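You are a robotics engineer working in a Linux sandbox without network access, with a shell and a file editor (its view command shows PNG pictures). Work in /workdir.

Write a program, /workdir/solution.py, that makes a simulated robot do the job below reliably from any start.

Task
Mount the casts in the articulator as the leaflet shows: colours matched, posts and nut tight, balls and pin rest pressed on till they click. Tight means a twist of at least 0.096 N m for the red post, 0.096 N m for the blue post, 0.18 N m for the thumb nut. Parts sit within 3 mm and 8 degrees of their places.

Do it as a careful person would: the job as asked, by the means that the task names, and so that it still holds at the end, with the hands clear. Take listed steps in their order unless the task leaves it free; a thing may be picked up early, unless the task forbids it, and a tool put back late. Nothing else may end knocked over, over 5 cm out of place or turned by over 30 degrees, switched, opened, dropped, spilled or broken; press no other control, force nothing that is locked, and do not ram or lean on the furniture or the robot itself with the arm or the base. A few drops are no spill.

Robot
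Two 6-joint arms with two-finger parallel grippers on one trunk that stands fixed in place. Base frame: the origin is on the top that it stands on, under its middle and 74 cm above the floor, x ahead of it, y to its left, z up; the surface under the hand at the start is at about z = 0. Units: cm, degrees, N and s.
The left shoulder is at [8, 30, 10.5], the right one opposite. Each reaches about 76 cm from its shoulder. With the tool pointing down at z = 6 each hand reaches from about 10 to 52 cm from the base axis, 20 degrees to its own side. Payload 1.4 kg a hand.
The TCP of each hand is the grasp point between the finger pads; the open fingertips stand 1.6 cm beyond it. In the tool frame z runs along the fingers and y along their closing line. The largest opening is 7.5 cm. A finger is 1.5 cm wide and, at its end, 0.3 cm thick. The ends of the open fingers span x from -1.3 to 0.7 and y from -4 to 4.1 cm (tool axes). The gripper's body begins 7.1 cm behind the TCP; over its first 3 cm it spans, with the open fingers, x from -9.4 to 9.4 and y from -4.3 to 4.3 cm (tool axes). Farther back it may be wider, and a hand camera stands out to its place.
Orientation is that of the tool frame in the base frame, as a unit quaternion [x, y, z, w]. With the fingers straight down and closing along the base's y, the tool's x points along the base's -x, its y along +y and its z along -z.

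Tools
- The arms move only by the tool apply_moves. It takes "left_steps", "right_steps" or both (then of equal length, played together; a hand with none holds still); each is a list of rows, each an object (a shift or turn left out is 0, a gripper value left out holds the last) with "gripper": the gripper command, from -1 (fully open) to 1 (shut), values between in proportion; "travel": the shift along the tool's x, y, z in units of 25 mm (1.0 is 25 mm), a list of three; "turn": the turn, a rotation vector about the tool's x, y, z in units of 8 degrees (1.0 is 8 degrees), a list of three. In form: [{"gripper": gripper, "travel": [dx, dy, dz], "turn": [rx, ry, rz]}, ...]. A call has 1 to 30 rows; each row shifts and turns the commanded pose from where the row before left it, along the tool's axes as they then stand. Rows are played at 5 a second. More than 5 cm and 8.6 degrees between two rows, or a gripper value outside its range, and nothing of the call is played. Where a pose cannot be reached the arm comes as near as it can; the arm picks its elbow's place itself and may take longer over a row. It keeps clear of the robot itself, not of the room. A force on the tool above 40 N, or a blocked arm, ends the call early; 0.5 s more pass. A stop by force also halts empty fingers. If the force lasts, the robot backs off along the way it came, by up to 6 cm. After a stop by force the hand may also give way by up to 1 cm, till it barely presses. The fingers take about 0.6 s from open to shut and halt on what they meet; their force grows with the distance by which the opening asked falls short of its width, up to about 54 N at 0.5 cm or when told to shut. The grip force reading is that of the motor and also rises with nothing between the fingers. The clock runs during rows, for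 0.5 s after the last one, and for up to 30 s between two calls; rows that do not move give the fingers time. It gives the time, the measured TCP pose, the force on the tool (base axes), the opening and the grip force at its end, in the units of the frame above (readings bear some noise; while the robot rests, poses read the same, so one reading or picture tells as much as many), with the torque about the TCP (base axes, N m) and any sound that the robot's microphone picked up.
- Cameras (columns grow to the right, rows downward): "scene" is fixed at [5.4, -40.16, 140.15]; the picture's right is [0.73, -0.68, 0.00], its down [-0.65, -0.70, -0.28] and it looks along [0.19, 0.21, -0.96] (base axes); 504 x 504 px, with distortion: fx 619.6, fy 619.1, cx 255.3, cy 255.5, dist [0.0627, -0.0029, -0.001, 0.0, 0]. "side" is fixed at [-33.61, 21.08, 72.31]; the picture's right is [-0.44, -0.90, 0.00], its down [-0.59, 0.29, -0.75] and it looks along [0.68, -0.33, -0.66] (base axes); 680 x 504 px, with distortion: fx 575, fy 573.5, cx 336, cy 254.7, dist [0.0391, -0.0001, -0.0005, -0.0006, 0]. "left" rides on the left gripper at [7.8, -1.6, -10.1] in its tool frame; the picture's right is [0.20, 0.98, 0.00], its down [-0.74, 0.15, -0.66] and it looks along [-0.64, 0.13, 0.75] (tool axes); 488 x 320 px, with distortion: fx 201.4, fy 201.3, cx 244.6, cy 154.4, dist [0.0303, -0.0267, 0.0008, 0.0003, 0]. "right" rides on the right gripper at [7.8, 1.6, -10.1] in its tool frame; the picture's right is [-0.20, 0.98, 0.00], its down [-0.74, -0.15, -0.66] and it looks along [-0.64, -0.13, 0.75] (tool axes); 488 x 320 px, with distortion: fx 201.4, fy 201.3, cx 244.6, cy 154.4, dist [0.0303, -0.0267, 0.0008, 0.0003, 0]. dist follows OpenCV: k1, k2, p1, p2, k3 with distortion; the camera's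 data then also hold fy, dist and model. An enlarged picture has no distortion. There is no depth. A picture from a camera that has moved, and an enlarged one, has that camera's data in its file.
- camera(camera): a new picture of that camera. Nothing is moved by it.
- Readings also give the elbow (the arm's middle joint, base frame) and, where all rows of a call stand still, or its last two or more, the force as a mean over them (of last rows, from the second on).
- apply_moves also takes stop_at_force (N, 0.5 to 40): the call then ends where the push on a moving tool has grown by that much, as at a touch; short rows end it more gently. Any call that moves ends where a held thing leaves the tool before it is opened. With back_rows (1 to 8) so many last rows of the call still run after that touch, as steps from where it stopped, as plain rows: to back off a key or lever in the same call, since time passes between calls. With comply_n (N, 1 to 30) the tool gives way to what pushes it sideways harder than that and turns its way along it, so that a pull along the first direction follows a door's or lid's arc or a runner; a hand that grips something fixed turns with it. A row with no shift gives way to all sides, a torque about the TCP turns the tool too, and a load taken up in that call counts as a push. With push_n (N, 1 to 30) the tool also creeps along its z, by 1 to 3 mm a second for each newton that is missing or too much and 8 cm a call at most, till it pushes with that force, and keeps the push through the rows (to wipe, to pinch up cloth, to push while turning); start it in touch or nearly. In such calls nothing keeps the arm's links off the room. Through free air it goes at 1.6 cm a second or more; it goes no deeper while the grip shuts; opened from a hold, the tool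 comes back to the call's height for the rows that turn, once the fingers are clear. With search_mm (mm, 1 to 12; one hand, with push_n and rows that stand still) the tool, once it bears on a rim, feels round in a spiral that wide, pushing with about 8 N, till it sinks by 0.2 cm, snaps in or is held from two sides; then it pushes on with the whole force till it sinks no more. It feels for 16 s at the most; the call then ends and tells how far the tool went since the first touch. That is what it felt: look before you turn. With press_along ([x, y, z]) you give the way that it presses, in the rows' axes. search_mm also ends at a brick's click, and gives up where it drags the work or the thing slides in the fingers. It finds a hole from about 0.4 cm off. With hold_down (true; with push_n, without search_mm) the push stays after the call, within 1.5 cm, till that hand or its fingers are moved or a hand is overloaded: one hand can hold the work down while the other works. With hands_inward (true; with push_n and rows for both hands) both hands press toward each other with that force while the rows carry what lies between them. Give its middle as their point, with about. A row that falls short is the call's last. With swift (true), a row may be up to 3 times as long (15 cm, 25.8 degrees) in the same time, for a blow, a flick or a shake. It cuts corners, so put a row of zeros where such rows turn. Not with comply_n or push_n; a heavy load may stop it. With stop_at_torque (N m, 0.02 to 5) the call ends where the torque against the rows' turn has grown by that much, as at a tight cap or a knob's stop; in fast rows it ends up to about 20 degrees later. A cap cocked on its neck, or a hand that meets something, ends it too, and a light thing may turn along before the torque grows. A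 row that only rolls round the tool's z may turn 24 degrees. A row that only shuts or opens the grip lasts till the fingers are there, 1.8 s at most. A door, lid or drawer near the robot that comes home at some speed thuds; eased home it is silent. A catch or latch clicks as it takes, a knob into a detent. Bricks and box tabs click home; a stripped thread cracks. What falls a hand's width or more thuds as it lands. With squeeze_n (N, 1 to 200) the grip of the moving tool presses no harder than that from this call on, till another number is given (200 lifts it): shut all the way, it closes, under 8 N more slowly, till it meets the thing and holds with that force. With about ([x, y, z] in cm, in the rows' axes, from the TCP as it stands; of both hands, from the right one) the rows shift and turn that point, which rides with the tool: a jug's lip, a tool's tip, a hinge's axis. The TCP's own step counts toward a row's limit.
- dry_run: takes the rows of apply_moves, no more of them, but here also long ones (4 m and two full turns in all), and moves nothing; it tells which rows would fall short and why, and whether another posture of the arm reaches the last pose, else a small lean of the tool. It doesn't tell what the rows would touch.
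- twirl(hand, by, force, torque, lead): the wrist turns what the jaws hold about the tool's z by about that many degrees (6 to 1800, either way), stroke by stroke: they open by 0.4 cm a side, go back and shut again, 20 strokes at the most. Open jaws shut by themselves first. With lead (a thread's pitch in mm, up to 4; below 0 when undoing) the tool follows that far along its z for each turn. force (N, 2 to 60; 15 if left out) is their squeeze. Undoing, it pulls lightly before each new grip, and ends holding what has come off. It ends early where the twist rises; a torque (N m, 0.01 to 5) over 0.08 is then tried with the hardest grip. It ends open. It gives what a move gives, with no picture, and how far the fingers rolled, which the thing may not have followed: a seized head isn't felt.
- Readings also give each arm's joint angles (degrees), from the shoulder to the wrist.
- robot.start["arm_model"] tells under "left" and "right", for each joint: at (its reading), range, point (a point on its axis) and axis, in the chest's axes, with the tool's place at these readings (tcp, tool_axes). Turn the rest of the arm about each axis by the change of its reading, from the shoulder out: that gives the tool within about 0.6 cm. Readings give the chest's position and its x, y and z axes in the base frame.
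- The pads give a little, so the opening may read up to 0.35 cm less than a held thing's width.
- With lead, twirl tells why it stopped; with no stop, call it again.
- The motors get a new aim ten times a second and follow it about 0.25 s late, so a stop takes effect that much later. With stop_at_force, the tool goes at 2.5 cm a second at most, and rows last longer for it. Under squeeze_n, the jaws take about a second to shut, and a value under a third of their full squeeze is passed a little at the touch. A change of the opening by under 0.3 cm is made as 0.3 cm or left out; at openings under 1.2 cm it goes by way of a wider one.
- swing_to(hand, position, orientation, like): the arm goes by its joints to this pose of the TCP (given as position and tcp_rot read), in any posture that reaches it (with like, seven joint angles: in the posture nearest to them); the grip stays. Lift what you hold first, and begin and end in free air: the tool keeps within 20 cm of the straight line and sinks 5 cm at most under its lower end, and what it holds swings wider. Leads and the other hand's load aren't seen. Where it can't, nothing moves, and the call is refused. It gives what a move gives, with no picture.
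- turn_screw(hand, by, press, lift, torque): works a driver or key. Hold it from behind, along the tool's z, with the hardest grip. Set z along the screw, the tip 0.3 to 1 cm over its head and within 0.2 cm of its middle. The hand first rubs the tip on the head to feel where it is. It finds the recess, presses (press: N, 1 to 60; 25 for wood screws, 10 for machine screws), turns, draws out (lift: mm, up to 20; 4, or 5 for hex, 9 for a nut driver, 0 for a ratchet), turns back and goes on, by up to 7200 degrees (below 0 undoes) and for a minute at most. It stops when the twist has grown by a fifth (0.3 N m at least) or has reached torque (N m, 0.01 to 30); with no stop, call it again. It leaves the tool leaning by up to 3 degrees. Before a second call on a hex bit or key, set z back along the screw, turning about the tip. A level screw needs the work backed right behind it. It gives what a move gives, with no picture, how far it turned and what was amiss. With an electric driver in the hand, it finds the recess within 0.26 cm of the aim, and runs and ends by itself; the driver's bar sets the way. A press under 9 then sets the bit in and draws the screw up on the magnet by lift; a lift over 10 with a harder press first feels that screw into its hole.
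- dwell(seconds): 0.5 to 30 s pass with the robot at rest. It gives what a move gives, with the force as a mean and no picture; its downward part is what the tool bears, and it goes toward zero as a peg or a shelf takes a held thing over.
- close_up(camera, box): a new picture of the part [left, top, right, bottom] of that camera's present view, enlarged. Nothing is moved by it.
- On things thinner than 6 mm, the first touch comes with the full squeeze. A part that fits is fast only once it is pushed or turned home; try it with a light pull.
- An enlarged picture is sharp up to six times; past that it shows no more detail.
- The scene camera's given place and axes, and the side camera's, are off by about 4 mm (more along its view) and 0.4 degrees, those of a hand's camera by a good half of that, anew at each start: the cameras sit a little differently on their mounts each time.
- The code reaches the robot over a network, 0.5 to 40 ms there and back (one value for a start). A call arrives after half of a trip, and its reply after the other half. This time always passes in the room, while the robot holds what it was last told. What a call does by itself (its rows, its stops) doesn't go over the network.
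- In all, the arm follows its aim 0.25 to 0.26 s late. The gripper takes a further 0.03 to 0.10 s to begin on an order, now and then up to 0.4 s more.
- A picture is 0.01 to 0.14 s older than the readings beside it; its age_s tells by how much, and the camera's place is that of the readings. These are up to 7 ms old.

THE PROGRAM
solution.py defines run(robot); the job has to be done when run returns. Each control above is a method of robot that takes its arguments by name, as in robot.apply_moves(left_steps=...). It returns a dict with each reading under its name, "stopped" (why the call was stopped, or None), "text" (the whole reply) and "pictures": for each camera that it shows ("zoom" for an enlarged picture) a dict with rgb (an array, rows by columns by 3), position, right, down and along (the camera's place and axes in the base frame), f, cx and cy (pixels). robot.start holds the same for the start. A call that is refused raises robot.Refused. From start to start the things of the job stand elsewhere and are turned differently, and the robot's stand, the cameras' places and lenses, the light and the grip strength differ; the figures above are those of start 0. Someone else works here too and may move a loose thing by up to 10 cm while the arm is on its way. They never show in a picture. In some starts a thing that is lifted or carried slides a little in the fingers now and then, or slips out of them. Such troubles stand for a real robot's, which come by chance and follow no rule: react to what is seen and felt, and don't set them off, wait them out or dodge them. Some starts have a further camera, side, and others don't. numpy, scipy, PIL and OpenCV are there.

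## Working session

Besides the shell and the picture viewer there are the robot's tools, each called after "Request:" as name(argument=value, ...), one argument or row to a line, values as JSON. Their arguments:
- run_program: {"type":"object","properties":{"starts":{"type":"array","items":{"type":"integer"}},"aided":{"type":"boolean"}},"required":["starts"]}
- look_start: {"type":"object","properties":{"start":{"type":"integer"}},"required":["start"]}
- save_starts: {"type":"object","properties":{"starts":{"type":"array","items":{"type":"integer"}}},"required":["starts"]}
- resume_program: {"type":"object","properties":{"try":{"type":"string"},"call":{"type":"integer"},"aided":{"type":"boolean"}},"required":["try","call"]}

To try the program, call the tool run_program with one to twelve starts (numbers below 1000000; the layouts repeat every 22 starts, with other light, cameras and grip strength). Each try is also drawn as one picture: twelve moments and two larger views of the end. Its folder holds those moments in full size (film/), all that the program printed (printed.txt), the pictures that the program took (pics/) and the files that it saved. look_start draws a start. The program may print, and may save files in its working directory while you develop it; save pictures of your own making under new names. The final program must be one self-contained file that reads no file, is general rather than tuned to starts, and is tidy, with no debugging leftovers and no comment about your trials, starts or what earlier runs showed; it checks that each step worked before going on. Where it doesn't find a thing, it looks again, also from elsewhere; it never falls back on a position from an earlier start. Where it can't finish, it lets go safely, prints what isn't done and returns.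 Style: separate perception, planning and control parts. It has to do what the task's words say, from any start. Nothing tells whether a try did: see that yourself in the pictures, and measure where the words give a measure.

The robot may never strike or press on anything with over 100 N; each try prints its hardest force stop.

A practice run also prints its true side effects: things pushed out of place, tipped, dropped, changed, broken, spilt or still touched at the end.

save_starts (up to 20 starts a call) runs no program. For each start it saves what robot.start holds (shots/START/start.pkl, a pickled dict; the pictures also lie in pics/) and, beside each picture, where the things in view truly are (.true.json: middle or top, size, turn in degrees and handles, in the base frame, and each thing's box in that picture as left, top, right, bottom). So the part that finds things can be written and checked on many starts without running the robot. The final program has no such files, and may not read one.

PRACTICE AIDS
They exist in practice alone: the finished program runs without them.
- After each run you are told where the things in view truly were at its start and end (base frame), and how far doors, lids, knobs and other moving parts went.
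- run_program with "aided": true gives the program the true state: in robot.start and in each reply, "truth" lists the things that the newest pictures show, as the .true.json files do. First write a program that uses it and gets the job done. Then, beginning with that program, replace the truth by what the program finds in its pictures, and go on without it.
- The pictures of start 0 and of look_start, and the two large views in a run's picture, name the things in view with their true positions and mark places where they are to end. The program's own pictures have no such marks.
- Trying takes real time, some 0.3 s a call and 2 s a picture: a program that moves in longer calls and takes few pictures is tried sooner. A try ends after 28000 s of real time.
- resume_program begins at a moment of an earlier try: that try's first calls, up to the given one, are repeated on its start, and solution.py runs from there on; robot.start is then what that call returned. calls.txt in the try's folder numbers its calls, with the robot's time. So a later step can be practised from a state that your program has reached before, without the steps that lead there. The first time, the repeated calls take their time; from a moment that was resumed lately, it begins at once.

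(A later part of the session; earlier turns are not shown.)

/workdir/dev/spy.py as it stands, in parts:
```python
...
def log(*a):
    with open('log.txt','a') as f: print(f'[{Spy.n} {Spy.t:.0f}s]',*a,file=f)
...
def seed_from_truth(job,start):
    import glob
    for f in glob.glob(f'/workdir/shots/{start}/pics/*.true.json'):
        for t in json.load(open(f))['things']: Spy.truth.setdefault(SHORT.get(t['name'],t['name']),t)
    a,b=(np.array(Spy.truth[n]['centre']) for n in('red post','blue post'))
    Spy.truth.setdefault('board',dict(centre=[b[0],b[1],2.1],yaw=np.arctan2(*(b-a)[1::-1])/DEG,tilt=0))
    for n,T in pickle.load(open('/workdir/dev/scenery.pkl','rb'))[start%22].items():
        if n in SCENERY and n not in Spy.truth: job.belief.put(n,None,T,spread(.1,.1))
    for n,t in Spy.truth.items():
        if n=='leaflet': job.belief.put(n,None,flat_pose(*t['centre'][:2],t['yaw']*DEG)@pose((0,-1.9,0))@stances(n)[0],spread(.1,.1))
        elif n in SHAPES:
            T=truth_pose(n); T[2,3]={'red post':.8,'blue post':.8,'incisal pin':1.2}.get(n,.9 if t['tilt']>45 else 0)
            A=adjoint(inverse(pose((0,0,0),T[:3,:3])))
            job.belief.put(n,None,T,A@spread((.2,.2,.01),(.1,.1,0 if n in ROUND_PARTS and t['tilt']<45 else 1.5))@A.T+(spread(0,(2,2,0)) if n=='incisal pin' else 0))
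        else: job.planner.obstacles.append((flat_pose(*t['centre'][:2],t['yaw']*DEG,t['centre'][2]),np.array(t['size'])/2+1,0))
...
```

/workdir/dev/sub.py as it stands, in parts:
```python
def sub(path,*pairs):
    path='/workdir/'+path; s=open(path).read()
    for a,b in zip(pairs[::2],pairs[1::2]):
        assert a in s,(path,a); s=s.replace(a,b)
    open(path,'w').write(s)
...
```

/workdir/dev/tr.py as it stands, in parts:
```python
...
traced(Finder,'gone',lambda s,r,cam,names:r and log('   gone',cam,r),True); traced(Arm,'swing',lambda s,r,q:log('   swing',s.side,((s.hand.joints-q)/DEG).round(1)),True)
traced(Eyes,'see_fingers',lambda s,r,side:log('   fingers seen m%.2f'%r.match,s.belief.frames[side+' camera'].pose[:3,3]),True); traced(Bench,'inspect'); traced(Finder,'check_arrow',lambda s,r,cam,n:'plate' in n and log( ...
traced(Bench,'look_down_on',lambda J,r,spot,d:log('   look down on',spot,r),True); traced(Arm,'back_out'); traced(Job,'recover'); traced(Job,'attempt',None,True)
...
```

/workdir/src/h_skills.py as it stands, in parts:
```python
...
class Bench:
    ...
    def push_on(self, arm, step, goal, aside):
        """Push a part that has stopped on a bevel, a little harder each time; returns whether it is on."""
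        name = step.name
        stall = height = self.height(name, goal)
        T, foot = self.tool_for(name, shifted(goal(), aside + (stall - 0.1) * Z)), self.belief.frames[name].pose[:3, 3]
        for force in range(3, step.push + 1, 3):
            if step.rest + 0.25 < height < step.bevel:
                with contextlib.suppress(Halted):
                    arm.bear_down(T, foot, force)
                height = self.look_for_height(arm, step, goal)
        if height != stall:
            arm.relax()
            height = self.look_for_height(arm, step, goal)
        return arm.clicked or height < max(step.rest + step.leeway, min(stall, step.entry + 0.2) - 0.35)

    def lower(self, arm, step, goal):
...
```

```bash
cd /workdir && cat src/c_xfinder.py
```

```text
# ======================================================================================
# Perception: finding things on the table
# ======================================================================================

# Logarithms of red over green, of blue over green and of brightness, each against the table's: means, deviations.
COLOURS = {
    "table": ((0, 0.01, -0.1), (0.045, 0.055, 0.45)),
    "white": ((-0.135, 0.14, 0.68), (0.05, 0.055, 0.42)),
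    "grey": ((-0.13, 0.145, 0.35), (0.06, 0.06, 0.48)),
    "black": ((-0.11, 0.14, -0.52), (0.07, 0.08, 0.42)),
    "slate": ((-0.3, 0.28, 0.1), (0.08, 0.08, 0.4)),
    "red": ((0.7, 0.12, -0.15), (0.3, 0.11, 0.5)),
    "orange": ((0.38, -0.43, 0.07), (0.1, 0.16, 0.35)),
    "yellow": ((-0.04, -0.22, 0.3), (0.045, 0.08, 0.35)),
    "green": ((-0.75, -0.26, -0.08), (0.22, 0.1, 0.35)),
    "blue": ((-0.5, 0.58, -0.06), (0.22, 0.18, 0.4)),
}
DRAB = np.isin(list(COLOURS), ("white", "grey", "black", "slate"))
WORKSPACE = np.array([(-12.0, -66.0), (92.0, 70.0)])
TABLE_MIDDLE = np.array([(8.0, -22.0), (44.0, 32.0)])
ARROW, STUD_GLARE = (0, -2.0, 1.0), Shape([prism(circle(0.55), 1.0, 3.2, "grey")])
GLANCES = np.vstack([Z, unit(level(circle(0.55)[::5], 1))])


def shades(rgb):
    logs = np.log(rgb + 6)
    return np.stack([logs[..., 0] - logs[..., 1], logs[..., 2] - logs[..., 1], logs.mean(-1)], -1)


def colour_maps(shade, leniency=1.0):
    """How well each colour fits each pixel's shade, against the colour that fits it best."""
    means, deviations = np.float32(list(COLOURS.values())).transpose(1, 0, 2)
    deviations[1:] *= leniency
    likely = np.array([(1 + (((shade - m) / d) ** 2).sum(-1) / 6) ** -4.5 for m, d in zip(means, deviations)])
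    return likely / (0.8 * likely.max(0) + 0.2 * likely + 0.004)


def commonest_shade(samples, start):
    """The middle of the crowd of shades whose hue is near that of start."""
    for width in (0.1, 0.06):
        start = np.average(samples, 0, np.exp(-(norm((samples - start)[:, :2]) / width) ** 2) + 1e-9)
    return start


@dataclass
class Probes:
    """Points in and around a thing that show the same colour from most directions above it."""
    points: np.ndarray
    colours: np.ndarray
    weights: np.ndarray
    size: float

    def core(self):
        """The indices of the innermost probes of each of the thing's own colours."""
        order = np.argsort(norm(self.points[:, :2]))
        return np.concatenate([order[self.colours[order] == k][:2] for k in np.unique(self.colours) if k])


def make_probes(parts, blur):
    """Probes for shapes at poses (shape, pose) that stand together on the table, for a picture with this blur (cm)."""
    corners = np.vstack([carry(T, shape.corners) for shape, T in parts])
    size = norm(corners[:, :2]).max()
    random, border = np.random.default_rng(0), 0.9 + 0.1 * size
    inner = np.vstack([carry(T, random.dirichlet(np.full(len(s.corners), 2 / len(s.corners)), 150) @ s.corners)
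                       for shape, T in parts for s in shape.solids]
                      + [carry(T, level(random.dirichlet(np.ones(len(m.outline)), 20) @ m.outline, m.z))
                         for shape, T in parts for m in shape.marks])
    edges = np.vstack([carry(T, shape.points) for shape, T in parts])
    edges = random.choice(edges[edges[:, 2] < 12], 400)
    around = edges + level(circle(border), 0)[random.integers(ROUND, size=len(edges))] * random.uniform(0.5, 1, (len(edges), 1))
    points, seen = np.vstack([inner, around]), []
    for glance, aside in zip(np.vstack([GLANCES] * 2), level(circle(blur + 0.02 * size), 0)[::2]):
        eye = 150 * glance
        ends = points + aside
        ends = eye + (ends - eye) * eye[2] / (eye[2] - ends[:, 2:])
        shares, colours = zip(*(shape.colours_seen(point(inverse(T), eye), carry(inverse(T), ends)) for shape, T in parts))
        seen.append(np.where(np.isfinite(shares).any(0), np.array(colours)[np.argmin(shares, 0), np.arange(len(ends))], "table"))
    chosen, colours, weights = [], [], []
    for k, colour in enumerate(COLOURS):
        steady = (np.array(seen) == colour).mean(0)
        fine = np.flatnonzero(steady > 0.8)
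        picks = spread_evenly(points[fine], size + (26 if colour == "table" else 14), 2 * blur + 0.04 * size)
        chosen += fine[picks].tolist()
        colours += [k] * len(picks)
        weights += [max(len(picks), 1) ** -0.6] * len(picks)
    return Probes(points[chosen], np.array(colours), np.array(weights) / sum(weights), size)


def spread_evenly(points, count, apart):
    """The indices of up to so many points that lie as far apart as can be."""
    picks, away = [], np.full(len(points), np.inf)
    while len(picks) < count and away.max(initial=0) > apart:
        picks.append(int(away.argmax()))
        away = np.minimum(away, norm(points - points[picks[-1]]))
    return picks


class View:
    """A picture as maps of how well each colour fits, with the robot's arms left blank."""
    BLANK = 0.4

    def __init__(self, picture, where, arms, table=None, lenient=False):
        self.picture, self.back = picture, inverse(where)
        self.covered, core = (np.any([self._silhouette(*arm, size) for arm in arms], 0) for size in (1.2, 0.6))
        shade = shades(cv2.GaussianBlur(picture.rgb, (0, 0), 0.6))
        if table is None:
            spots = level(grid_of(TABLE_MIDDLE, 1.0), 0)
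            spots = spots[self.shows(spots)]
            samples = shade[self._pixels(spots)[:2]] if len(spots) > 100 else shade[::3, ::3].reshape(-1, 3)
            self.table = commonest_shade(samples, np.median(samples, 0))
        else:
            self.table = commonest_shade(shade[::3, ::3].reshape(-1, 3), table)
        shade = (shade - self.table).astype(np.float32)
        self.maps = colour_maps(shade)
        self.drab = self.maps[~DRAB].max(0) < 0.5
        if lenient:
            self.maps[1:] = np.maximum(self.maps, colour_maps(shade, 1.8))[1:]
        patches = cv2.connectedComponents((self.covered & self.drab).astype(np.uint8), connectivity=4)[1]
        self.maps[:, np.isin(patches, np.unique(patches[core & self.drab]))] = self.BLANK

    def _patch(self, corners, margin=0.0):
        """The pixels that a convex body with these corners in the camera's frame covers, with a margin in cm."""
        mask = np.zeros(self.picture.rgb.shape[:2], np.uint8)
        if corners[:, 2].min() > 1:
            pixels = self.picture.project(corners[:, None] + level(circle(margin)[::3], 0)).reshape(-1, 2)
            cv2.fillConvexPoly(mask, cv2.convexHull(pixels.round().astype(np.int32)), 1)
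        return mask > 0

    def _silhouette(self, shape, T, size):
        """The pixels that a part of the robot covers, with its balls at this share of their size."""
        if not isinstance(shape, Blob):
            return np.any([self._patch(carry(T, solid.corners)) for solid in shape.solids], 0)
        mask, centres = np.zeros(self.picture.rgb.shape[:2], np.uint8), carry(T, shape.balls[:, :3])
        for pixel, depth, radius in zip(self.picture.project(centres), centres[:, 2], size * shape.balls[:, 3]):
            if depth > 2 * radius:
                cv2.circle(mask, pixel.astype(int).tolist(), int(self.picture.focal * radius / depth), 1, -1)
        return mask > 0

    def hide(self, name, T):
        """Make background of a thing that is at the pose T in the room; what lies on it in another colour stays."""
        shape, T = SHAPES[name], self.back @ T
        pieces = [(s.corners, s.colour) for s in shape.solids] + [(level(m.outline, m.z), m.colour) for m in shape.marks]
        for corners, colour in pieces:
            self.covered |= self._patch(carry(T, corners))
            patch = self._patch(carry(T, corners), 0.3)
            if name in SCENERY:
                patch |= self._patch(carry(T, corners), 1.5) & self.drab
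            else:
                patch &= (self.maps[list(COLOURS).index(colour)] > 0.2) | self.drab
            self.maps[:, patch] = self.BLANK
            self.maps[0, patch] = 0.8

    def _pixels(self, points):
        seen = carry(self.back.astype(np.float32), points.astype(np.float32))
        pixels = self.picture.project(seen)
        columns, rows = np.moveaxis(np.round(pixels).clip(0, self.picture.size - 1).astype(int), -1, 0)
        return rows, columns, self.picture.inside(pixels, 0) & (seen[..., 2] > 2)

    def fitness(self, points, colours):
        """How well these colours fit at points of the room."""
        rows, columns, inside = self._pixels(points)
        return np.where(inside, self.maps[colours, rows, columns], self.BLANK)

    def score(self, probes, spots, yaw):
        """How well a thing fits at each spot (x, y) with this yaw."""
        return self.fitness(level(spots, 0)[:, None] + probes.points @ rot(yaw * Z).T, probes.colours) @ probes.weights

    def by_colour(self, probes, row):
        """How well each of a thing's own colours fits where a row (score, x, y, yaw) puts it, and all of them."""
        fitness, own = self.fitness(carry(flat_pose(*row[1:]), probes.points), probes.colours), probes.colours > 0
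        each = [fitness[probes.colours == k].mean() for k in np.unique(probes.colours[own])]
        return np.array(each), np.average(fitness[own], weights=probes.weights[own])

    def shows(self, points):
        """Whether points of the room are sure to be in plain view."""
        rows, columns, inside = self._pixels(points)
        return inside & ~self.covered[rows, columns]

    def contrast(self, inner, outer):
        """How much the colours differ, on the whole, between the points of each pair of sets in the room."""
        logs = np.log(cv2.GaussianBlur(self.picture.rgb, (0, 0), 1.5) + 6)
        change = norm(logs[self._pixels(inner)[:2]] - logs[self._pixels(outer)[:2]])
        return np.where(self.shows(inner) & self.shows(outer), (change / 0.4).clip(0, 1), self.BLANK).mean(-1)

    def suspects(self, probes, spots, yaws):
        """How well a thing fits at the likelier of these spots: rows of score, x, y and yaw, the best first."""
        places, core = level(spots, 0)[:, None], probes.core()
        places = places[self.fitness(places + probes.points[core] * Z, probes.colours[core]).max(1) > self.BLANK - 0.02]
        if len(places) > 1500:
            places = places[(self.fitness(places + level(circle(probes.size + 2)[::4], 0), 0) > 0.6).sum(1) > 1]
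        rows, own = [], probes.weights * (probes.colours > 0)
        for yaw in yaws:
            fitness = self.fitness(places + probes.points @ rot(yaw * Z).T, probes.colours)
            seen = fitness @ own > 0.52 * own.sum()
            rows.append(np.c_[fitness[seen] @ probes.weights, places[seen, 0, :2], np.full(seen.sum(), yaw)])
        rows = np.vstack(rows)
        return rows[np.argsort(-rows[:, 0])[:20000]]


class Area:
    """A convex part of the ground plan."""

    def __init__(self, points):
        hull = ConvexHull(points[:, :2])
        self.corners, self.sides = level(hull.points[hull.vertices], 0), hull.equations

    def depth(self, points):
        """How far points lie inside."""
        return -(points[..., :2] @ self.sides[:, :2].T + self.sides[:, 2]).max(-1)


def bare_table(view):
    """The spots at which a view shows wide stretches of table."""
    spots = level(grid_of([(-90, -90), (90, 90)], 1.0), 0).reshape(180, 180, 3)
    bare = cv2.erode((view.fitness(spots, 0) > 0.7).astype(np.uint8), np.ones((3, 3)))
    patches = cv2.connectedComponents(bare, connectivity=4)[1]
    return spots[(np.bincount(patches.ravel())[patches] > 150) & (bare > 0)]


def grid_of(bounds, step):
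    return np.stack(np.meshgrid(*(np.arange(low, high, step) for low, high in np.transpose(bounds))), -1).reshape(-1, 2)


def distinct(rows, count, apart, turned_by=np.inf):
    """The first few rows (score, x, y, yaw) that differ by a distance or a turn."""
    out = []
    while len(rows) and len(out) < count:
        out.append(rows[0])
        rows = rows[(norm(rows[:, 1:3] - rows[0, 1:3]) > apart) | (np.abs(wrap(rows[:, 3] - rows[0, 3])) > turned_by)]
    return out


class Finder:
    """Searches whole pictures for things by their colours, and makes sure of each by its edges in a closer view."""
    SPOTS = level(grid_of(WORKSPACE, 2.0), 0)

    def __init__(self, belief, eyes):
        self.belief, self.eyes = belief, eyes
        self.promise, self.explained = np.ones(len(self.SPOTS)), np.zeros(len(self.SPOTS), bool)
        self.last_seen, self.shunned, self.lenient = {}, [], False
        self.haunts = {(name, "board"): (T, spread((0.1, 0.1, 0.05), (0.7, 0.7, 0))) for name, T in IN_BOARD.items()}
        self.table = Area(np.array([np.zeros(3)] + [hand.chain.foot for hand in belief.hands.values()]))
        for name in SHAPES:
            belief.lose(name)
        for name in IN_BOARD:
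            self.put_on(name, "board")

    def put_on(self, name, parent):
        """Believe a part to be in one of its haunts, the places on other things in which it may be."""
        self.belief.put(name, parent, *self.haunts[name, parent])

    def family(self, name):
        """A thing and what rides on it."""
        return [name] + [n for n in SHAPES if self.belief.frames[n].parent == name]

    def probes(self, name, stance, blur):
        return make_probes([(SHAPES[n], stance @ self.belief.relative(n, name)[0]) for n in self.family(name)], blur)

    def loose(self):
        """The things that ride on nothing, the largest first."""
        return sorted((n for n in SHAPES if self.belief.frames[n].parent is None), key=lambda n: -SHAPES[n].radius)

    def smaller(self, name):
        return self.loose()[self.loose().index(name) + 1:]

    def view(self, picture, camera, shown, table=None):
        """A view in which all things but those shown are hidden; a whole picture needs no shade of the table."""
        view = View(picture, self.belief.pose(f"{camera} camera"), self.eyes.arms_in(camera), table, self.lenient)
        if camera == "scene" and table is None:
            self.table = Area(np.vstack([self.table.corners, bare_table(view)]))
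        for name in self.belief.known(SHAPES):
            if not any(name in self.family(one) for one in shown):
                view.hide(name, self.belief.pose(name))
        return view

    def around(self, spots, width):
        """Weights for all spots that fall off with the distance from each of these."""
        return np.exp(-(norm((self.SPOTS - spots[..., None, :])[..., :2]) / width) ** 2)

    def lose(self, name):
        """Give up a thing's place; the search for it will begin around there."""
        if self.belief.known([name]):
            self.last_seen[name] = point(self.belief.pose(name), SHAPES[name].centre)
            self.promise = self.promise.clip(1) + 50 * self.around(self.last_seen[name], 10)
        self.belief.lose(name)

    def shun(self, name):
        """Search for a thing elsewhere from now on, as what is in its place may only look like it."""
        self.shunned.append((name, point(self.belief.pose(name), SHAPES[name].centre)))

    def relent(self):
        """Search anew in shunned places too, or else with the colours taken less strictly; False if that is so already."""
        changes = bool(self.shunned) or not self.lenient
        self.lenient, self.shunned, self.promise = self.lenient or not self.shunned, [], self.promise.clip(1)
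        return changes

    def unexplained(self, spots):
        """How much of the table around each spot has never been seen bare, or under a known thing."""
        return self.around(spots, 10) @ (~self.explained & (self.table.depth(self.SPOTS) > 2))

    def next_spot(self):
        """The spot on the table around which a look promises the most."""
        spots = self.SPOTS[self.table.depth(self.SPOTS) > -4]
        spots = spots[(spots[:, :2] % 4 == 0).all(1)] if len(spots) > 100 else spots
        spot = spots[(self.around(spots, 7) @ (self.promise * (self.table.depth(self.SPOTS) > -8))).argmax()]
        self.promise *= 1 - 0.9 * self.around(spot, 9)
        return spot

    def search(self, camera, names, bounds=WORKSPACE):
        """Look for things in all that a camera sees of the ground within bounds; returns those that stay lost.

        A piece of a thing can pass for a smaller one, so the larger ones have the first claim.
        """
        names = set(names)
        overview = self.view(self.eyes.whole_picture(camera), camera, self.loose())
        near = norm(self.SPOTS - inverse(overview.back)[:3, 3]) < (np.inf if camera == "scene" else 45)
        self.promise[overview.shows(self.SPOTS) & near] *= 0.6
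        for name in self.loose():
            if name in names and self.seek(overview, camera, name, bounds):
                overview.back = inverse(self.belief.pose(f"{camera} camera"))
                names.update(n for n in self.belief.known(self.smaller(name))
                             if (self.heights_under(n, [name]) > 0.1).mean() > 0.4)
            for n in self.belief.known(self.family(name)):
                overview.hide(n, self.belief.pose(n))
        self.explained |= near & (overview.fitness(self.SPOTS, 0) > 0.6)
        return [name for name in self.loose() if name in names and not self.belief.known([name])]

    def seek(self, overview, camera, name, bounds):
        """Whether a thing is at one of the spots that look the most like it in a view."""
        if self.stands_on(camera, name, "board") or self.lenient and self.stands_on(camera, name, "base"):
            return True
        suspects, shunned = [], np.reshape([spot[:2] for one, spot in self.shunned if one == name], (-1, 1, 2))
        for stance in stances(name):
            probes = self.probes(name, stance, 0.3)
            spots = grid_of(bounds, 0.35 + 0.06 * probes.size)
            spots = spots[(self.table.depth(spots) > -12) & (norm(spots - shunned) > probes.size + 3).all(0)]
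            rows = overview.suspects(probes, spots, yaws_for(probes.size, 1.0))
            if name == "leaflet":
                return self.seek_leaflet(overview, camera, stance, rows[rows[:, 0] > 0.55])
            suspects += [(row, stance) for row in distinct(rows, 3, probes.size) if row[0] > 0.6]
        last = self.last_seen.get(name, np.full(3, np.inf))
        suspects.sort(key=lambda suspect: -suspect[0][0] - 0.15 * (norm(suspect[0][1:3] - last[:2]) < 12))
        if any(self.confirm(camera, name, stance, row, overview.table) for row, stance in suspects[:5]):
            return True
        self.belief.lose(name)
        for row, _ in suspects[:1 * (camera == "scene" and name not in SCENERY)]:
            self.promise += 50 * (row[0] - 0.6) * self.around(level(row[None, 1:3], 0)[0], 3)
        return False

    def stands_on(self, camera, name, parent):
        """Whether a part shows in its haunt on another thing."""
        if (name, parent) not in self.haunts or not self.belief.known([parent]):
            return False
        self.put_on(name, parent)
        if shows(self.eyes.lenses[camera], SHAPES[name], self.belief.relative(name, f"{camera} camera")[0]):
            fit = self.eyes.look(camera, [name])[name]
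            if fit.match > SURE_MATCH - 0.15 * self.lenient and fit.length > 5:
                return True
        self.belief.lose(name)
        return False

    def seek_leaflet(self, view, camera, stance, rows):
        """The leaflet stands on the table and faces the robot. Its print can pass for its edges, so all its rim counts."""
        def places(rows):
            return pose(level(rows[:, 1:3], 0), rot(rows[:, 3:] * Z)) @ stance

        def ranked(rows, width):
            outlines = (level(inset(SHEET, by), 0) for by in (width, -width))
            rims = (np.linspace(corners, np.roll(corners, 1, 0), 13)[1:-1].reshape(-1, 3) for corners in outlines)
            return rows[np.argsort(-rows[:, 0] - view.contrast(*(carry(places(rows), rim) for rim in rims)))]

        feet, fronts, fits = places(rows)[:, :3, 3], places(rows)[:, :3, 2], []
        rows = rows[(self.table.depth(feet) > 5) & ((unit(feet) * fronts).sum(1) < -0.25)]
        for row in distinct(ranked(rows, 1.1), 6, 3, 6 * DEG):
            near = row + self.eyes.random.normal(0, (0, 1.2, 1.2, 3 * DEG), (2000, 4))
            self.suppose(camera, "leaflet", stance, ranked(near, 0.6)[0])
            fits.append(self.eyes.fit(view.picture, camera, ["leaflet"])["leaflet"])
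        self.belief.lose("leaflet")
        best = max((fit for fit in fits if fit.length > 60 and fit.match > 0.66), key=lambda fit: fit.match, default=None)
        if best:
            self.belief.put("leaflet", None, self.belief.pose(f"{camera} camera") @ best.pose, spread(0.5, 1))
        return bool(best)

    def heights_under(self, name, others):
        """How high other things, with what rides on them, stand under the inner part of a thing."""
        shape = SHAPES[name]
        ends = carry(self.belief.pose(name), np.vstack([0.8 * shape.corners + 0.2 * shape.centre, shape.centre])) * (1, 1, 0)
        eye, shares = ends[-1] + 100 * Z, np.ones(len(ends))
        for other in self.belief.known(n for one in others if one not in SCENERY for n in self.family(one)):
            back = inverse(self.belief.pose(other))
            if norm(point(back, ends[-1])) < 25:
                shares = np.minimum(shares, SHAPES[other].colours_seen(point(back, eye), carry(back, ends))[0])
        return 100 * (1 - shares)

    def suppose(self, camera, name, stance, row):
        """Believe a thing to rest where a row (score, x, y, yaw) from a camera's picture says, maybe on another."""
        size, frame, T = SHAPES[name].radius, f"{camera} camera", flat_pose(*row[1:]) @ stance
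        self.belief.put(name, None, T, spread(0.5, 2) if name in SCENERY else spread(0.01, 0.1))
        heights = self.heights_under(name, set(self.loose()) - {name, *self.smaller(name)})
        if name in SEATS and 0.5 < heights.max() < 2.5:
            eye = self.belief.pose(frame)[:3, 3]
            lift = (eye - T[:3, 3]) / eye[2] * heights[heights > 0.1].mean() * min(2 * (heights > 0.1).mean(), 1)
            self.belief.put(name, None, shifted(T, lift), spread(0.4, 6))
        self.belief.stir(name, 10, np.clip(16 / size, 5, 12) * (name not in ROUND_PARTS or lies(stance)))
        T = self.belief.relative(name, frame)[0]
        sight = unit(inverse(T)[:3, 3])
        across = (np.eye(3) - np.outer(sight, sight)) / (0.15 + 0.05 * size) ** 2
        self.belief.absorb([(name, frame, T, block_diag(across, np.zeros((3, 3))), np.zeros(6))])

    def confirm(self, camera, name, stance, row, table):
        """Take a closer look at a suspect; where it is the thing, the belief learns its place."""
        family, probes = self.family(name), self.probes(name, stance, 0.06)
        self.suppose(camera, name, stance, row)
        picture = self.eyes.picture(camera, np.vstack([carry(self.belief.pose(n), SHAPES[n].corners) for n in family]), 3.0)
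        view, reach = self.view(picture, camera, [name, *self.smaller(name)], table), 1 + 0.1 * probes.size
        rows = view.suspects(probes, grid_of([row[1:3] - reach, row[1:3] + reach], reach / 10), yaws_for(probes.size, 0.2))
        tried = []
        for row in distinct(rows, 1 if name in ROUND_PARTS and not lies(stance) else 5, np.inf, 25 * DEG):
            each, own = view.by_colour(probes, row)
            if row[0] > max(rows[0, 0] - 0.1, 0.66) and own > 0.62 and ("plate" not in name or each.min() > 0.45):
                self.suppose(camera, name, stance, row)
                fits = self.eyes.fit(picture, camera, family)
                match = np.average([fits[n].match for n in family], weights=[fits[n].length + 1e-6 for n in family])
                shown = fits[name].good and sum(fits[n].length for n in family) > 1.5 * SHAPES[name].radius
                if shown and match > max(0.45, 1.35 - row[0]) or "ball" in name and row[0] > 0.78:
                    tried.append((match + row[0], row, fits))
                if match > 0.7:
                    break
        if tried:
            _, row, fits = max(tried, key=lambda t: t[0])
            self.suppose(camera, name, stance, row)
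            self.eyes.absorb(camera, fits, name)
            self.check_arrow(camera, name)
        return bool(tried)

    def check_arrow(self, camera, name):
        """A plate is round but for its arrow: turn the belief where that plainly shows elsewhere; False if so."""
        if "plate" not in name:
            return True
        picture = self.eyes.picture(camera, carry(self.belief.pose(name), SHAPES[name].corners), 0.5)
        T, turns = self.belief.relative(name, f"{camera} camera")[0], np.arange(-180, 180, 3) * DEG
        ring, paleness = carry(T, rot(np.outer(turns, Z)) @ ARROW), np.zeros(len(turns))
        shown = in_sight(picture, ring, self.eyes.arms_in(camera) + [(STUD_GLARE, T)])
        if len(shown) > len(ring) / 2:
            hues = shades(sample(picture.rgb, picture.project(ring[None, shown]))[0])[:, :2]
            paleness[shown] = norm(hues - np.median(hues, 0))
        paleness = (np.roll(paleness, -1) + paleness + np.roll(paleness, 1)) / 3
        self.arrow_seen = paleness[np.abs(turns) < 16 * DEG].max(), paleness[np.abs(turns) > 20 * DEG].max(), turns[paleness.argmax()] / DEG, len(shown)
        if paleness[np.abs(turns) < 16 * DEG].max() > 0.75 * paleness.max() or paleness.max() < 0.35:
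            return True
        frame = self.belief.frames[name]
        self.belief.put(name, frame.parent, frame.pose @ flat_pose(0, 0, turns[paleness.argmax()]), spread(0.01, 0.1))
        self.belief.stir(name, 0.4, 3)
        self.eyes.look(camera, [name])
        return False

    def check_dip(self, camera, name):
        """A ball on its side mostly lies level, but may have dipped onto its head: believe what matches better."""
        T = self.belief.pose(name)
        picture = self.eyes.picture(camera, carry(T, SHAPES[name].corners), 1.2)

        def suppose(dipped):
            lying = lying_pose(name, *point(T, SHAPES[name].centre)[:2], np.arctan2(T[1, 2], T[0, 2]), 17 * dipped)
            self.belief.put(name, None, lying @ flat_pose(0, 0, yaw_of(inverse(lying) @ T)), spread(0.01, 0.1))
            self.belief.stir(name, 0.25, 4)

        tried = []
        for dipped in (False, True):
            suppose(dipped)
            fits = self.eyes.fit(picture, camera, [name])
            tried.append((fits[name].match - 0.05 * dipped, fits))
        fits = max(tried, key=lambda t: t[0])[1]
        suppose((self.belief.pose(f"{camera} camera") @ fits[name].pose)[2, 2] < -np.sin(9 * DEG))
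        self.eyes.absorb(camera, fits, name)

    def gone(self, camera, names):
        """Those of the things that a camera should see in their places, but doesn't."""
        view = self.view(self.eyes.whole_picture(camera), camera, names)
        missing = []
        for name in names:
            T = self.belief.pose(name)
            middle = point(T, SHAPES[name].centre) * (1, 1, 0)
            probes = self.probes(name, shifted(T, -middle), 0.3)
            spots = middle[:2] + grid_of([(-0.6, -0.6), (0.7, 0.7)], 0.3)
            each, _ = view.by_colour(probes, np.r_[0, spots[view.score(probes, spots, 0).argmax()], 0])
            bare = view.fitness(middle + probes.points[probes.colours > 0], 0).mean()
            if view.shows(middle + probes.points).mean() > 0.8 and each.max() < 0.55 and bare > 0.3:
                if not self.eyes.look(camera, [name])[name].good:
                    missing.append(name)
        return missing


def yaws_for(size, step):
    """Yaws between which the far end of a thing of this size moves by about a step."""
    return np.linspace(0, 2 * np.pi, int(np.clip(2 * np.pi * size / step, 16, 90)), endpoint=False)
```

```bash
cd /workdir && sed -i '/self.arrow_seen = /d' src/c_xfinder.py && python3 - <<'EOF'
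import sys; sys.path.insert(0,'/workdir/dev')
from sub import sub
sub('dev/tr.py',"log('   arrow',cam,n,r,'%.2f %.2f %.0f %d'%s.arrow_seen)","log('   arrow',cam,n,r)")
sub('src/h_skills.py',"        return arm.clicked or height < max(step.rest + step.leeway, min(stall, step.entry + 0.2) - 0.35)\n",
"        sunk = height < max(step.rest + step.leeway, min(stall, step.entry + 0.2) - 0.35)\n        return sunk or step.pressed and arm.clicked\n")
EOF
python3 dev/lint.py; awk 'length>120{print FILENAME":"FNR": "$0}' src/*.py; for f in src/*.py; do echo "== $f"; head -4 $f | cut -c1-90 | cat -A | cut -c1-70; tail -2 $f | cat -A | cut -c1-60; done
```

```text
attr? close_up 892
attr? close_up 896
attr? equations 1237
attr? Refused 2392
attr? Counter 2579
attr? vertices 1237
long lines 46 of 3295
src/b_shapes.py:125:             rings = [level(circle(radius * np.cos(a)), centre[2] + radius * np.sin(a)) for a in np.linspace(-1.3, 1.3, 7)]
src/b_shapes.py:149:         first, second = (np.where((hollow & off)[:, None], -n, n) for off, n in ((off_first, first), (off_second, second)))
src/b_things.py:41:     "board": Shape([prism(rectangle(-7.5, 7.5, -2.4, 2.4), 0, 0.8, "white"), prism(circle(1.1, 5.2), 0.8, 4.2, "white")],
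src/b_things.py:62:     "wax box": Shape([prism(rectangle(-9, 9, -4.5, 4.5), 0, 4, "red")], [Mark(rectangle(-9, 9, -4.5, -0.6), 4, "white")]),
src/b_things.py:78:     T = pose((x, y, 0), rot(yaw * Z) @ rot((nod + (87.6 if name == "incisal pin" else 90)) * DEG * Y)) @ pose(-shape.centre)
src/b_things.py:105:                                  *sorted((side * (opening / 2 - margin / 2), side * (opening / 2 + thick + margin)))), z)
src/c_vision.py:116:     pixels, normals, weights = (np.concatenate([getattr(o, k) for o in outlines]) for k in ("pixels", "normals", "weights"))
src/c_vision.py:124:     np.add.at(stamp, (rows, columns), weights[:, None] * np.c_[normals[:, 0] ** 2 - normals[:, 1] ** 2, 2 * normals.prod(1)])
src/c_vision.py:156:             slope[:, 6 * k:6 * k + 6] = pixel_slopes(picture, middle, np.eye(2), poses[k]) * outlines[k].weights.sum() / total
src/c_vision.py:160:             shift = best_shift(picture, [replace(o, pixels=picture.project(carry(T, o.points))) for o, T in moved], doubt)
src/c_weyes.py:109:             start = scatter * self.random.multivariate_normal(np.zeros(len(doubt)), doubt, check_valid="ignore", method="eigh")
src/c_weyes.py:142:             plain = fit.match > SURE_MATCH and (name == subject or belief.frames[name].parent is None and fit.length > 8)
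src/c_xfinder.py:72:     around = edges + level(circle(border), 0)[random.integers(ROUND, size=len(edges))] * random.uniform(0.5, 1, (len(edges), 1))
src/c_xfinder.py:78:         shares, colours = zip(*(shape.colours_seen(point(inverse(T), eye), carry(inverse(T), ends)) for shape, T in parts))
src/c_xfinder.py:79:         seen.append(np.where(np.isfinite(shares).any(0), np.array(colours)[np.argmin(shares, 0), np.arange(len(ends))], "table"))
src/c_xfinder.py:144:         pieces = [(s.corners, s.colour) for s in shape.solids] + [(level(m.outline, m.z), m.colour) for m in shape.marks]
src/c_xfinder.py:294:         """Search anew in shunned places too, or else with the colours taken less strictly; False if that is so already."""
src/c_xfinder.py:365:         """The leaflet stands on the table and faces the robot. Its print can pass for its edges, so all its rim counts."""
src/c_xfinder.py:381:         best = max((fit for fit in fits if fit.length > 60 and fit.match > 0.66), key=lambda fit: fit.match, default=None)
src/c_xfinder.py:389:         ends = carry(self.belief.pose(name), np.vstack([0.8 * shape.corners + 0.2 * shape.centre, shape.centre])) * (1, 1, 0)
src/c_xfinder.py:416:         picture = self.eyes.picture(camera, np.vstack([carry(self.belief.pose(n), SHAPES[n].corners) for n in family]), 3.0)
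src/c_xfinder.py:418:         rows = view.suspects(probes, grid_of([row[1:3] - reach, row[1:3] + reach], reach / 10), yaws_for(probes.size, 0.2))
src/d_kinematics.py:27:         self.weights = {1: (12.4, self.points[1:3].mean(0)), 2: (8.5, self.points[2:4].mean(0)), 3: (4.6, self.points[4]),
src/f_planner.py:7: PAD = np.array([(x, 0, z) for z in np.arange(1.55, -1.6, -0.1) for x in np.arange(0.55, max(-1.5, 0.9 * z - 1.95), -0.1)])
src/f_planner.py:102:     "base": grips_at((0, 0.5), (0.5, 1.5), 6.4, both_ways(90)) + grips_at((0, -4), (0.5, 1.5), 6.4, both_ways(90), cost=0.5),
src/f_planner.py:109:     "wax bite": grips_at((0, -0.2), (0.15, 1.0), 5.1, both_ways(0)) + grips_at((0, 1.0), (0.15, 1.0), 6.6, both_ways(90), cost=0.5),
src/f_planner.py:125: SCREW_GRIPS = {name: grips_at((0, 0), heights, width, tilts=(0, 5, -5, 10, -10, 20, -20, 30, -30, 40, -40, 50, -50)) for name, heights, width in (
src/f_planner.py:127: PRESSES = {"red ball": tip_presses(1.88 * Z, 0.7), "blue ball": tip_presses(1.88 * Z, 0.7), "pin rest": tip_presses(1.2 * Z, 0)}
src/f_planner.py:194:         self.passed = np.vstack([arm_balls(hand, side, np.array([hand.joints, PARKINGS[0]]), FULL_OPENING).reshape(-1, 4)
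src/f_planner.py:197:         self.obstacles = [(MAST_POSE @ pose(45 * Z), (2.6, 2.6, 45), 2.6), (pose(), (5.3, 5.3, 5), 5.3), (pose(), (4.3, 4.3, 11), 4.3)]
src/f_planner.py:230:         """What one arm has to keep clear of, now or once the other is parked; moved gives other poses for some things."""
src/f_planner.py:306:                     free[still] = np.minimum(free[still], self.clearance(side, room, (low + share * (high - low))[still], opening))
src/f_planner.py:330:             joints, slack = hand.joints_for(pose(target - R @ (4.9 - 0.29 * (distance + farther), 0, distance + farther), R))
src/f_planner.py:331:             if slack > 3 * DEG and self.clearance(side, room, joints[None], FULL_OPENING)[0] > 4 and self.keeps_in(side, joints):
src/f_planner.py:367:                 worth = min(count, 34) * (1 - 0.12 * (costs[(first + np.arange(count)) % 60].mean() + self.change_cost(side)))
src/f_planner.py:373:         """For each of a few places that these hands reach well: the free poses in which a part at T may be left there."""
src/f_planner.py:383:             awkward += (np.abs(norm(outward) - 34) + self.tool_costs(side, tools, np.full(len(spots), 5.0), room, 3)) / len(sides)
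src/f_planner.py:389:         """The first leg of a part's way from T to its goal: straight there, or to a rest on the table for a new grip."""
src/f_planner.py:405:         for first, second in sorted(itertools.product(SIDES, SIDES), key=lambda p: takes[p[0]][0].min() + gives[p[1]][0].min()):
src/f_planner.py:425:             costs = self.tool_costs(side, shifted(rests @ grip.pose, fall * Z), np.full(len(rests), grip.opening), room, 1.5)
src/f_steps.py:34:     Step("blue ball", (5.5, 5.8, 9.3), ("blue post", "beam"), 1.0, 0.2, 0.4, bevel=1.5, push=9, squeeze=35, pressed=True),
src/f_steps.py:35:     Step("red ball", (-5.5, 5.8, 9.3), ("red post", "beam"), 1.0, 0.2, 0.4, bevel=1.5, push=9, squeeze=35, pressed=True),
src/h_skills.py:150:         """Look at a part that is to be taken; where it does not plainly match, search around there, in the end elsewhere."""
src/h_skills.py:411:         return self.belief.frames[step.name].parent == "base" and aside < 0.4 and height < step.rest + 0.4 and turn < 8 * DEG
src/h_skills.py:559:             self.belief.put(name, "base", SEATS[name] @ flat_pose(0, 0, yaw), spread((0.15, 0.15, 0.05), (0.3, 0.3, 2.5)))
src/i_job.py:30:         leg = None if self.placed or bench.base_slid or self.belief.root(STEPS[0].name) else bench.planner.room_for_posts()
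== src/a_geometry.py
"""Mount the casts in the dental articulator.$
$
The file has five parts: geometry, shapes of the parts, perception, pl
job at its end puts them together. Lengths are in cm, angles in radian
    """Distance and angle between two poses."""$
    return norm(A[:3, 3] - B[:3, 3]), norm(rotvec(A[:3, :3].
== src/b_shapes.py
# ====================================================================
# Shapes of the parts$
# ====================================================================
$
$
$
== src/b_things.py
$
$
def key_block(z, colour):$
    return prism(mirrored((0.85, -0.9), (1.35, 0.9)), z, z + 0.6, colo
$
    return Shape([finger(1), finger(-1), prism(rectangle(-9.
== src/c_belief.py
$
$
# ====================================================================
# Perception: one joint belief about the arms' errors and the places o
        """Take in that a frame is at T in another, within t
        self.absorb([(name, other, T, np.diag(1 / spread(shi
== src/c_vision.py
# ====================================================================
# Perception: fitting shapes to pictures$
# ====================================================================
$
        fits.append(Fit(T, information, gradient, match, out
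    return fits$
== src/c_weyes.py
$
$
# ====================================================================
# Perception: looking at known things$
    corners = carry(T, shape.corners[::3])$
    return (picture.inside(picture.project(corners)) & (corn
== src/c_xfinder.py
$
$
# ====================================================================
# Perception: finding things on the table$
    """Yaws between which the far end of a thing of this siz
    return np.linspace(0, 2 * np.pi, int(np.clip(2 * np.pi *
== src/d_kinematics.py
# ====================================================================
# Planning: the arms' kinematics and room$
# ====================================================================
$
        slack = np.where(np.abs(cosine) < 1, self.slack(q), 
        return (q[0], slack[0]) if single else (q, slack)$
== src/e_room.py
def _finger_balls():$
    """Balls (x, y outward from the pad, z, radius) that fill one fing
    balls = []$
    for z, left, thick in ((1.42, -0.7, 0.3), (1.0, -1.1, 0.42), (0.5,
        route = route[::-1]$
    return route$
== src/f_planner.py
$
$
# ====================================================================
# Planning: grips and moves$
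    may_lie = name == "incisal pin" or "ball" in name or lie
    return np.array(standing + [lying_pose(name, 0, 0, yaw) 
== src/f_steps.py
# ====================================================================
# Planning: the leaflet's steps$
# ====================================================================
$
$
$
== src/g_arm.py
$
$
# ====================================================================
# Control: moving one arm$
def gripper_value(opening):$
    return float(np.clip(1 - 2 * opening / FULL_OPENING, -1,
== src/h_skills.py
# ====================================================================
# Control: taking, placing, screwing and pressing$
# ====================================================================
$
                self.tighten()$
            self.bench.rise_off(self.arm, self.name)$
== src/i_job.py
$
$
# ====================================================================
# The job$
        print(f"Stopped: {trouble}. Not done: {', '.join(ste
    job.withdraw()$
```

```bash
cd /workdir && cat src/a_geometry.py src/b_things.py; sed -n 118,152p src/b_shapes.py
```

```text
"""Mount the casts in the dental articulator.

The file has five parts: geometry, shapes of the parts, perception, planning and control; the
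job at its end puts them together. Lengths are in cm, angles in radians unless a name says
otherwise, and a pose is a 4 x 4 matrix.
"""
import collections
import contextlib
import functools
import itertools
import re
from dataclasses import dataclass, replace

import cv2
import numpy as np
from scipy.linalg import block_diag
from scipy.spatial import ConvexHull
from scipy.spatial.transform import Rotation

# ======================================================================================
# Geometry
# ======================================================================================

DEG, TURN = np.pi / 180, 2 * np.pi
X, Y, Z = np.eye(3)


def norm(v):
    return np.linalg.norm(v, axis=-1)


def unit(v):
    return v / (norm(v)[..., None] + 1e-12)


def wrap(angle):
    return (angle + np.pi) % (2 * np.pi) - np.pi


def rot(vector):
    """Rotation matrices of one or many rotation vectors."""
    return Rotation.from_rotvec(vector).as_matrix()


def rotvec(matrix):
    return Rotation.from_matrix(matrix).as_rotvec()


def turn_onto(a, b):
    """The least rotation that takes direction a onto direction b."""
    axis = np.cross(a, b)
    return rot(unit(axis) * np.arctan2(norm(axis), a @ b))


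def pose(position=(0, 0, 0), rotation=np.eye(3)):
    position, rotation = np.asarray(position, float), np.asarray(rotation, float)
    out = np.zeros(np.broadcast_shapes(position.shape[:-1], rotation.shape[:-2]) + (4, 4))
    out[..., :3, :3], out[..., :3, 3], out[..., 3, 3] = rotation, position, 1
    return out


def flat_pose(x, y, yaw=0.0, z=0.0):
    return pose((x, y, z), rot(yaw * Z))


def yaw_of(T):
    return np.arctan2(T[1, 0] - T[0, 1], T[0, 0] + T[1, 1])


def inverse(T):
    back = np.swapaxes(T[..., :3, :3], -1, -2)
    return pose(-(back @ T[..., :3, 3:])[..., 0], back)


def carry(T, points):
    """Points (n x 3) given in the frame T, in T's parent frame; T may be a stack of poses."""
    return points @ np.swapaxes(T[..., :3, :3], -1, -2) + T[..., None, :3, 3]


def point(T, p):
    return T[..., :3, :3] @ np.asarray(p, float) + T[..., :3, 3]


def shifted(T, shift):
    """T moved by a shift given in its parent frame."""
    return pose(T[..., :3, 3] + shift, T[..., :3, :3])


def turned(T, rotation, centre):
    """T turned about a point of its parent frame."""
    return pose(centre - rotation @ centre, rotation) @ T


def nudge(step):
    """The pose of a small step: three shifts, then a rotation vector."""
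    return pose(step[..., :3], rot(step[..., 3:]))


def step_of(T):
    return np.concatenate([T[..., :3, 3], rotvec(T[..., :3, :3])], -1)


def adjoint(T):
    """The matrix that expresses a small step of the frame T in T's parent frame."""
    out = np.zeros((6, 6))
    out[:3, :3] = out[3:, 3:] = T[:3, :3]
    out[:3, 3:] = np.cross(T[:3, 3], T[:3, :3].T).T
    return out


def between(A, B, fractions):
    """Poses along the straight way from A to B."""
    f = np.asarray(fractions, float)[:, None]
    spin = rotvec(A[:3, :3].T @ B[:3, :3])
    return pose(A[:3, 3] + f * (B[:3, 3] - A[:3, 3]), A[:3, :3] @ rot(f * spin))


def gap(A, B):
    """Distance and angle between two poses."""
    return norm(A[:3, 3] - B[:3, 3]), norm(rotvec(A[:3, :3].T @ B[:3, :3]))


def key_block(z, colour):
    return prism(mirrored((0.85, -0.9), (1.35, 0.9)), z, z + 0.6, colour, top=0.12)


def base_shape():
    plates = [prism(outline, 0.3, 1.5, "grey", 0.1, 0.1)
              for outline in (rectangle(-7.4, 7.4, 4.1, 7.5, 0.8), rectangle(-3.2, 3.2, -8.8, 4.4, 1.2))]
    studs = [prism(circle(0.3, x, 5.8), 1.5, 2.7, "grey", 0.08) for x in (-5.5, 5.5)]
    discs = [Mark(circle(1.3, x, 5.8), 1.5, colour) for x, colour in ((-5.5, "red"), (5.5, "blue"))]
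    return Shape(plates + studs + [key_block(1.5, "grey"), prism(circle(0.5, 0, -6.8), 1.5, 2.2, "grey", 0.12)], discs)


def post_shape(colour):
    return Shape([prism(circle(0.9), 0, 6.75, colour), prism(circle(0.44), 6.75, 8.8, "grey", 0.12)])


def ball_shape(colour):
    return Shape([prism(circle(0.89), 0.03, 1.3, colour)], [Mark(circle(0.57), 0.03, colour, -1)], (1.88 * Z, 0.7))


def plate_shape(colour, top):
    return Shape([prism(circle(2.8), 0, 0.97, colour), top], [Mark(mirrored((0, -2.52), (0.42, -1.79)), 1.0, "white")])


def upper_arm_shape():
    sockets = [prism(rectangle(x, x + 2.57, 4.5, 7.07, 0.25), 0, 1.58, "black") for x in (-6.8, 4.23)]
    bars = [prism(rectangle(-1.19, 1.19, -5.77, 4.6), 0.36, 1.18, "grey"),
            prism(rectangle(-4.23, 4.23, 4.6, 6.96), 0.36, 1.18, "grey")]
    holes = [Mark(circle(0.35), 1.18, "black"), Mark(circle(0.34, 0, -6.8), 1.58, "black")]
    return Shape(sockets + bars + [prism(circle(1.08, 0, -6.8), 0, 1.58, "grey")], holes)


CAST = mirrored((1.27, -2.8), (2.64, -1.19), (3.33, 1.77), (2.635, 2.79))
TEETH = mirrored((0.8, -2.0), (2.0, -1.2), (2.7, 0.2), (3.05, 1.7), (2.8, 2.2))
BITE = mirrored((0, -2.74), (1.45, -2.37), (2.7, -1.14), (3.3, 1.05), (3.04, 1.55), (0, 2.35))
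SHEET = rectangle(-21, 21, 0, 30.3)
SHAPES = {
    "base": base_shape(),
    "board": Shape([prism(rectangle(-7.5, 7.5, -2.4, 2.4), 0, 0.8, "white"), prism(circle(1.1, 5.2), 0.8, 4.2, "white")],
                   [Mark(circle(0.46, 5.2), 4.2, "grey")]),
    "red post": post_shape("red"),
    "blue post": post_shape("blue"),
    "beam": Shape([prism(rectangle(-6.82, 6.82, -1.1, 1.1, 0.52), 0, 0.95, "grey")],
                  [Mark(circle(0.51, x), 0.97, "black") for x in (-5.5, 5.5)]),
    "red ball": ball_shape("red"),
    "blue ball": ball_shape("blue"),
    "green plate": plate_shape("green", key_block(0.99, "green")),
    "pin rest": Shape([prism(circle(1.5), 0, 1.12, "white")], [Mark(circle(0.5), 1.2, "grey")]),
    "lower cast": Shape([prism(inset(CAST, 0.08), 0, 1.2, "white"), prism(CAST, 1.2, 2.28, "yellow"),
                         prism(TEETH, 2.27, 3.75, "yellow", drawn=False)]),
    "wax bite": Shape([prism(BITE, 0, 0.97, "red")], [Mark(inset(BITE, 0.24), 0.97, "red")]),
    "upper cast": Shape([prism(TEETH, -0.05, 1.31, "slate", drawn=False), prism(CAST, 1.3, 2.6, "slate"),
                         prism(inset(CAST, 0.03), 2.6, 3.68, "white"), key_block(3.69, "white")]),
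    "orange plate": plate_shape("orange", prism(circle(0.29), 0.97, 3.0, "grey", 0.08)),
    "upper arm": upper_arm_shape(),
    "incisal pin": Shape([prism(circle(0.3), 0, 10.0, "grey"), prism(circle(0.71), 10.0, 11.58, "grey")]),
    "thumb nut": Shape([prism(circle(1.38), 0.55, 1.56, "black"), prism(circle(0.8), 0, 0.55, "black", drawn=False)],
                       [Mark(circle(0.42), 1.62, "black")]),
    "leaflet": Shape([prism(SHEET, -0.4, 0, "grey")]),
    "wax box": Shape([prism(rectangle(-9, 9, -4.5, 4.5), 0, 4, "red")], [Mark(rectangle(-9, 9, -4.5, -0.6), 4, "white")]),
    "putty tub": Shape([prism(circle(4.5), 0, 1.3, "white"), prism(circle(4.5), 1.3, 5.8, "blue", 0.4),
                        prism(circle(4.1), 5.8, 7.5, "blue")]),
}
SCENERY = ("leaflet", "wax box", "putty tub")
IN_BOARD = {"red post": pose((-5.2, 0, 0.8)), "blue post": pose((0, 0, 0.8)), "incisal pin": pose((5.2, 0, 1.2))}
ROUND_PARTS = {"red post", "blue post", "red ball", "blue ball", "pin rest", "incisal pin", "thumb nut", "putty tub"}


def lies(T):
    return abs(T[2, 2]) < 0.45


def lying_pose(name, x, y, yaw, nod=0):
    """A round part on its side, with its middle over (x, y) and its top towards yaw, dipped by nod degrees."""
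    shape = SHAPES[name]
    T = pose((x, y, 0), rot(yaw * Z) @ rot((nod + (87.6 if name == "incisal pin" else 90)) * DEG * Y)) @ pose(-shape.centre)
    return shifted(T, -carry(T, shape.corners)[:, 2].min() * Z)


def stances(name):
    """The ways in which a thing may rest on the table, with its middle over the origin."""
    upright = pose(rotation=rot(60 * DEG * X * (name == "leaflet")))
    upright = shifted(upright, -point(upright, SHAPES[name].centre) * (1, 1, 0))
    lying = lying_pose(name, 0, 0, 0)
    return [lying] if name == "incisal pin" else [lying, upright] if "post" in name or "ball" in name else [upright]


def fingertips(opening):
    """The ends of the fingers, as their hand's camera sees them."""
    def solid(side, *rings, drawn=True):
        return Solid(np.array([level(rectangle(back, front, *sorted(side * (opening / 2 + np.array(across)))), z)
                               for z, back, front, across in rings]), "black", drawn)

    tip = (-1.0, -2.46, 0.67, (0, 0.63)), (0.14, -1.7, 0.52, (0, 0.39)), (1.46, -0.5, 0.57, (0, 0.26))
    root = [(z, -3.5, 0.7, (-0.1, 1.2)) for z in (-3.0, -0.9)]
    return Shape([solid(side, *rings, drawn=rings is tip) for side in (1, -1) for rings in (tip, root)])


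def hand_shape(opening, margin=0.2):
    """The fingers and the hand's body, a little enlarged: they hide what is behind them."""
    def finger(side):
        rings = [level(rectangle(left - margin, 0.55 + margin,
                                 *sorted((side * (opening / 2 - margin / 2), side * (opening / 2 + thick + margin)))), z)
                 for z, left, thick in ((-4.7, -9.4, 2.4), (1.6 + margin, -1.0, 0.3))]
        return Solid(np.array(rings), "black", drawn=False)

    return Shape([finger(1), finger(-1), prism(rectangle(-9.4, 1, -6.5, 6.5), -8, -4.5, "black")])
    def __init__(self, solids, marks=(), ball=None):
        self.solids, self.marks, self.ball = list(solids), list(marks), ball
        rows = [self._solid_edges(s) for s in self.solids if s.drawn] + [self._mark_edges(m) for m in self.marks]
        self.points, self.tangents, self.first, self.second, self.lengths, self.sharp, self.hollow = (
            np.concatenate(column) for column in zip(*rows))
        if ball:
            centre, radius = ball
            rings = [level(circle(radius * np.cos(a)), centre[2] + radius * np.sin(a)) for a in np.linspace(-1.3, 1.3, 7)]
            self.solids.append(Solid(np.array(rings), "grey", drawn=False))
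        self.corners = np.vstack([s.corners for s in self.solids])
        self.centre = (self.corners.min(0) + self.corners.max(0)) / 2
        self.radius = norm(self.corners - self.centre).max()

    def _solid_edges(self, solid):
        a, b, first, second = solid.edges()
        edge, points, tangents, lengths = along_edges(a, b)
        first, second = first[edge], second[edge]
        cosine = (first * second).sum(1, keepdims=True)
        others = [s for s in self.solids if s.drawn and s is not solid]

        def buried(offset, solids=others):
            return np.any([s.contains(points + 0.015 * offset) for s in solids] + [np.zeros(len(points), bool)], 0)

        def seamless(face, other):
            beyond = 2 * unit(other - cosine * face)
            return buried(beyond - face, [s for s in others if s.colour == solid.colour]) & ~buried(beyond + face)

        off_first, off_second = buried(first - second / 2), buried(second - first / 2)
        hollow = buried(first + second)
        keep = np.where(hollow, off_first ^ off_second, ~(off_first | off_second))
        keep &= ~(seamless(first, second) | seamless(second, first))
        first, second = (np.where((hollow & off)[:, None], -n, n) for off, n in ((off_first, first), (off_second, second)))
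        return [v[keep] for v in (points, tangents, first, second, lengths, cosine[:, 0] < np.cos(33 * DEG), hollow)]

    @staticmethod
```

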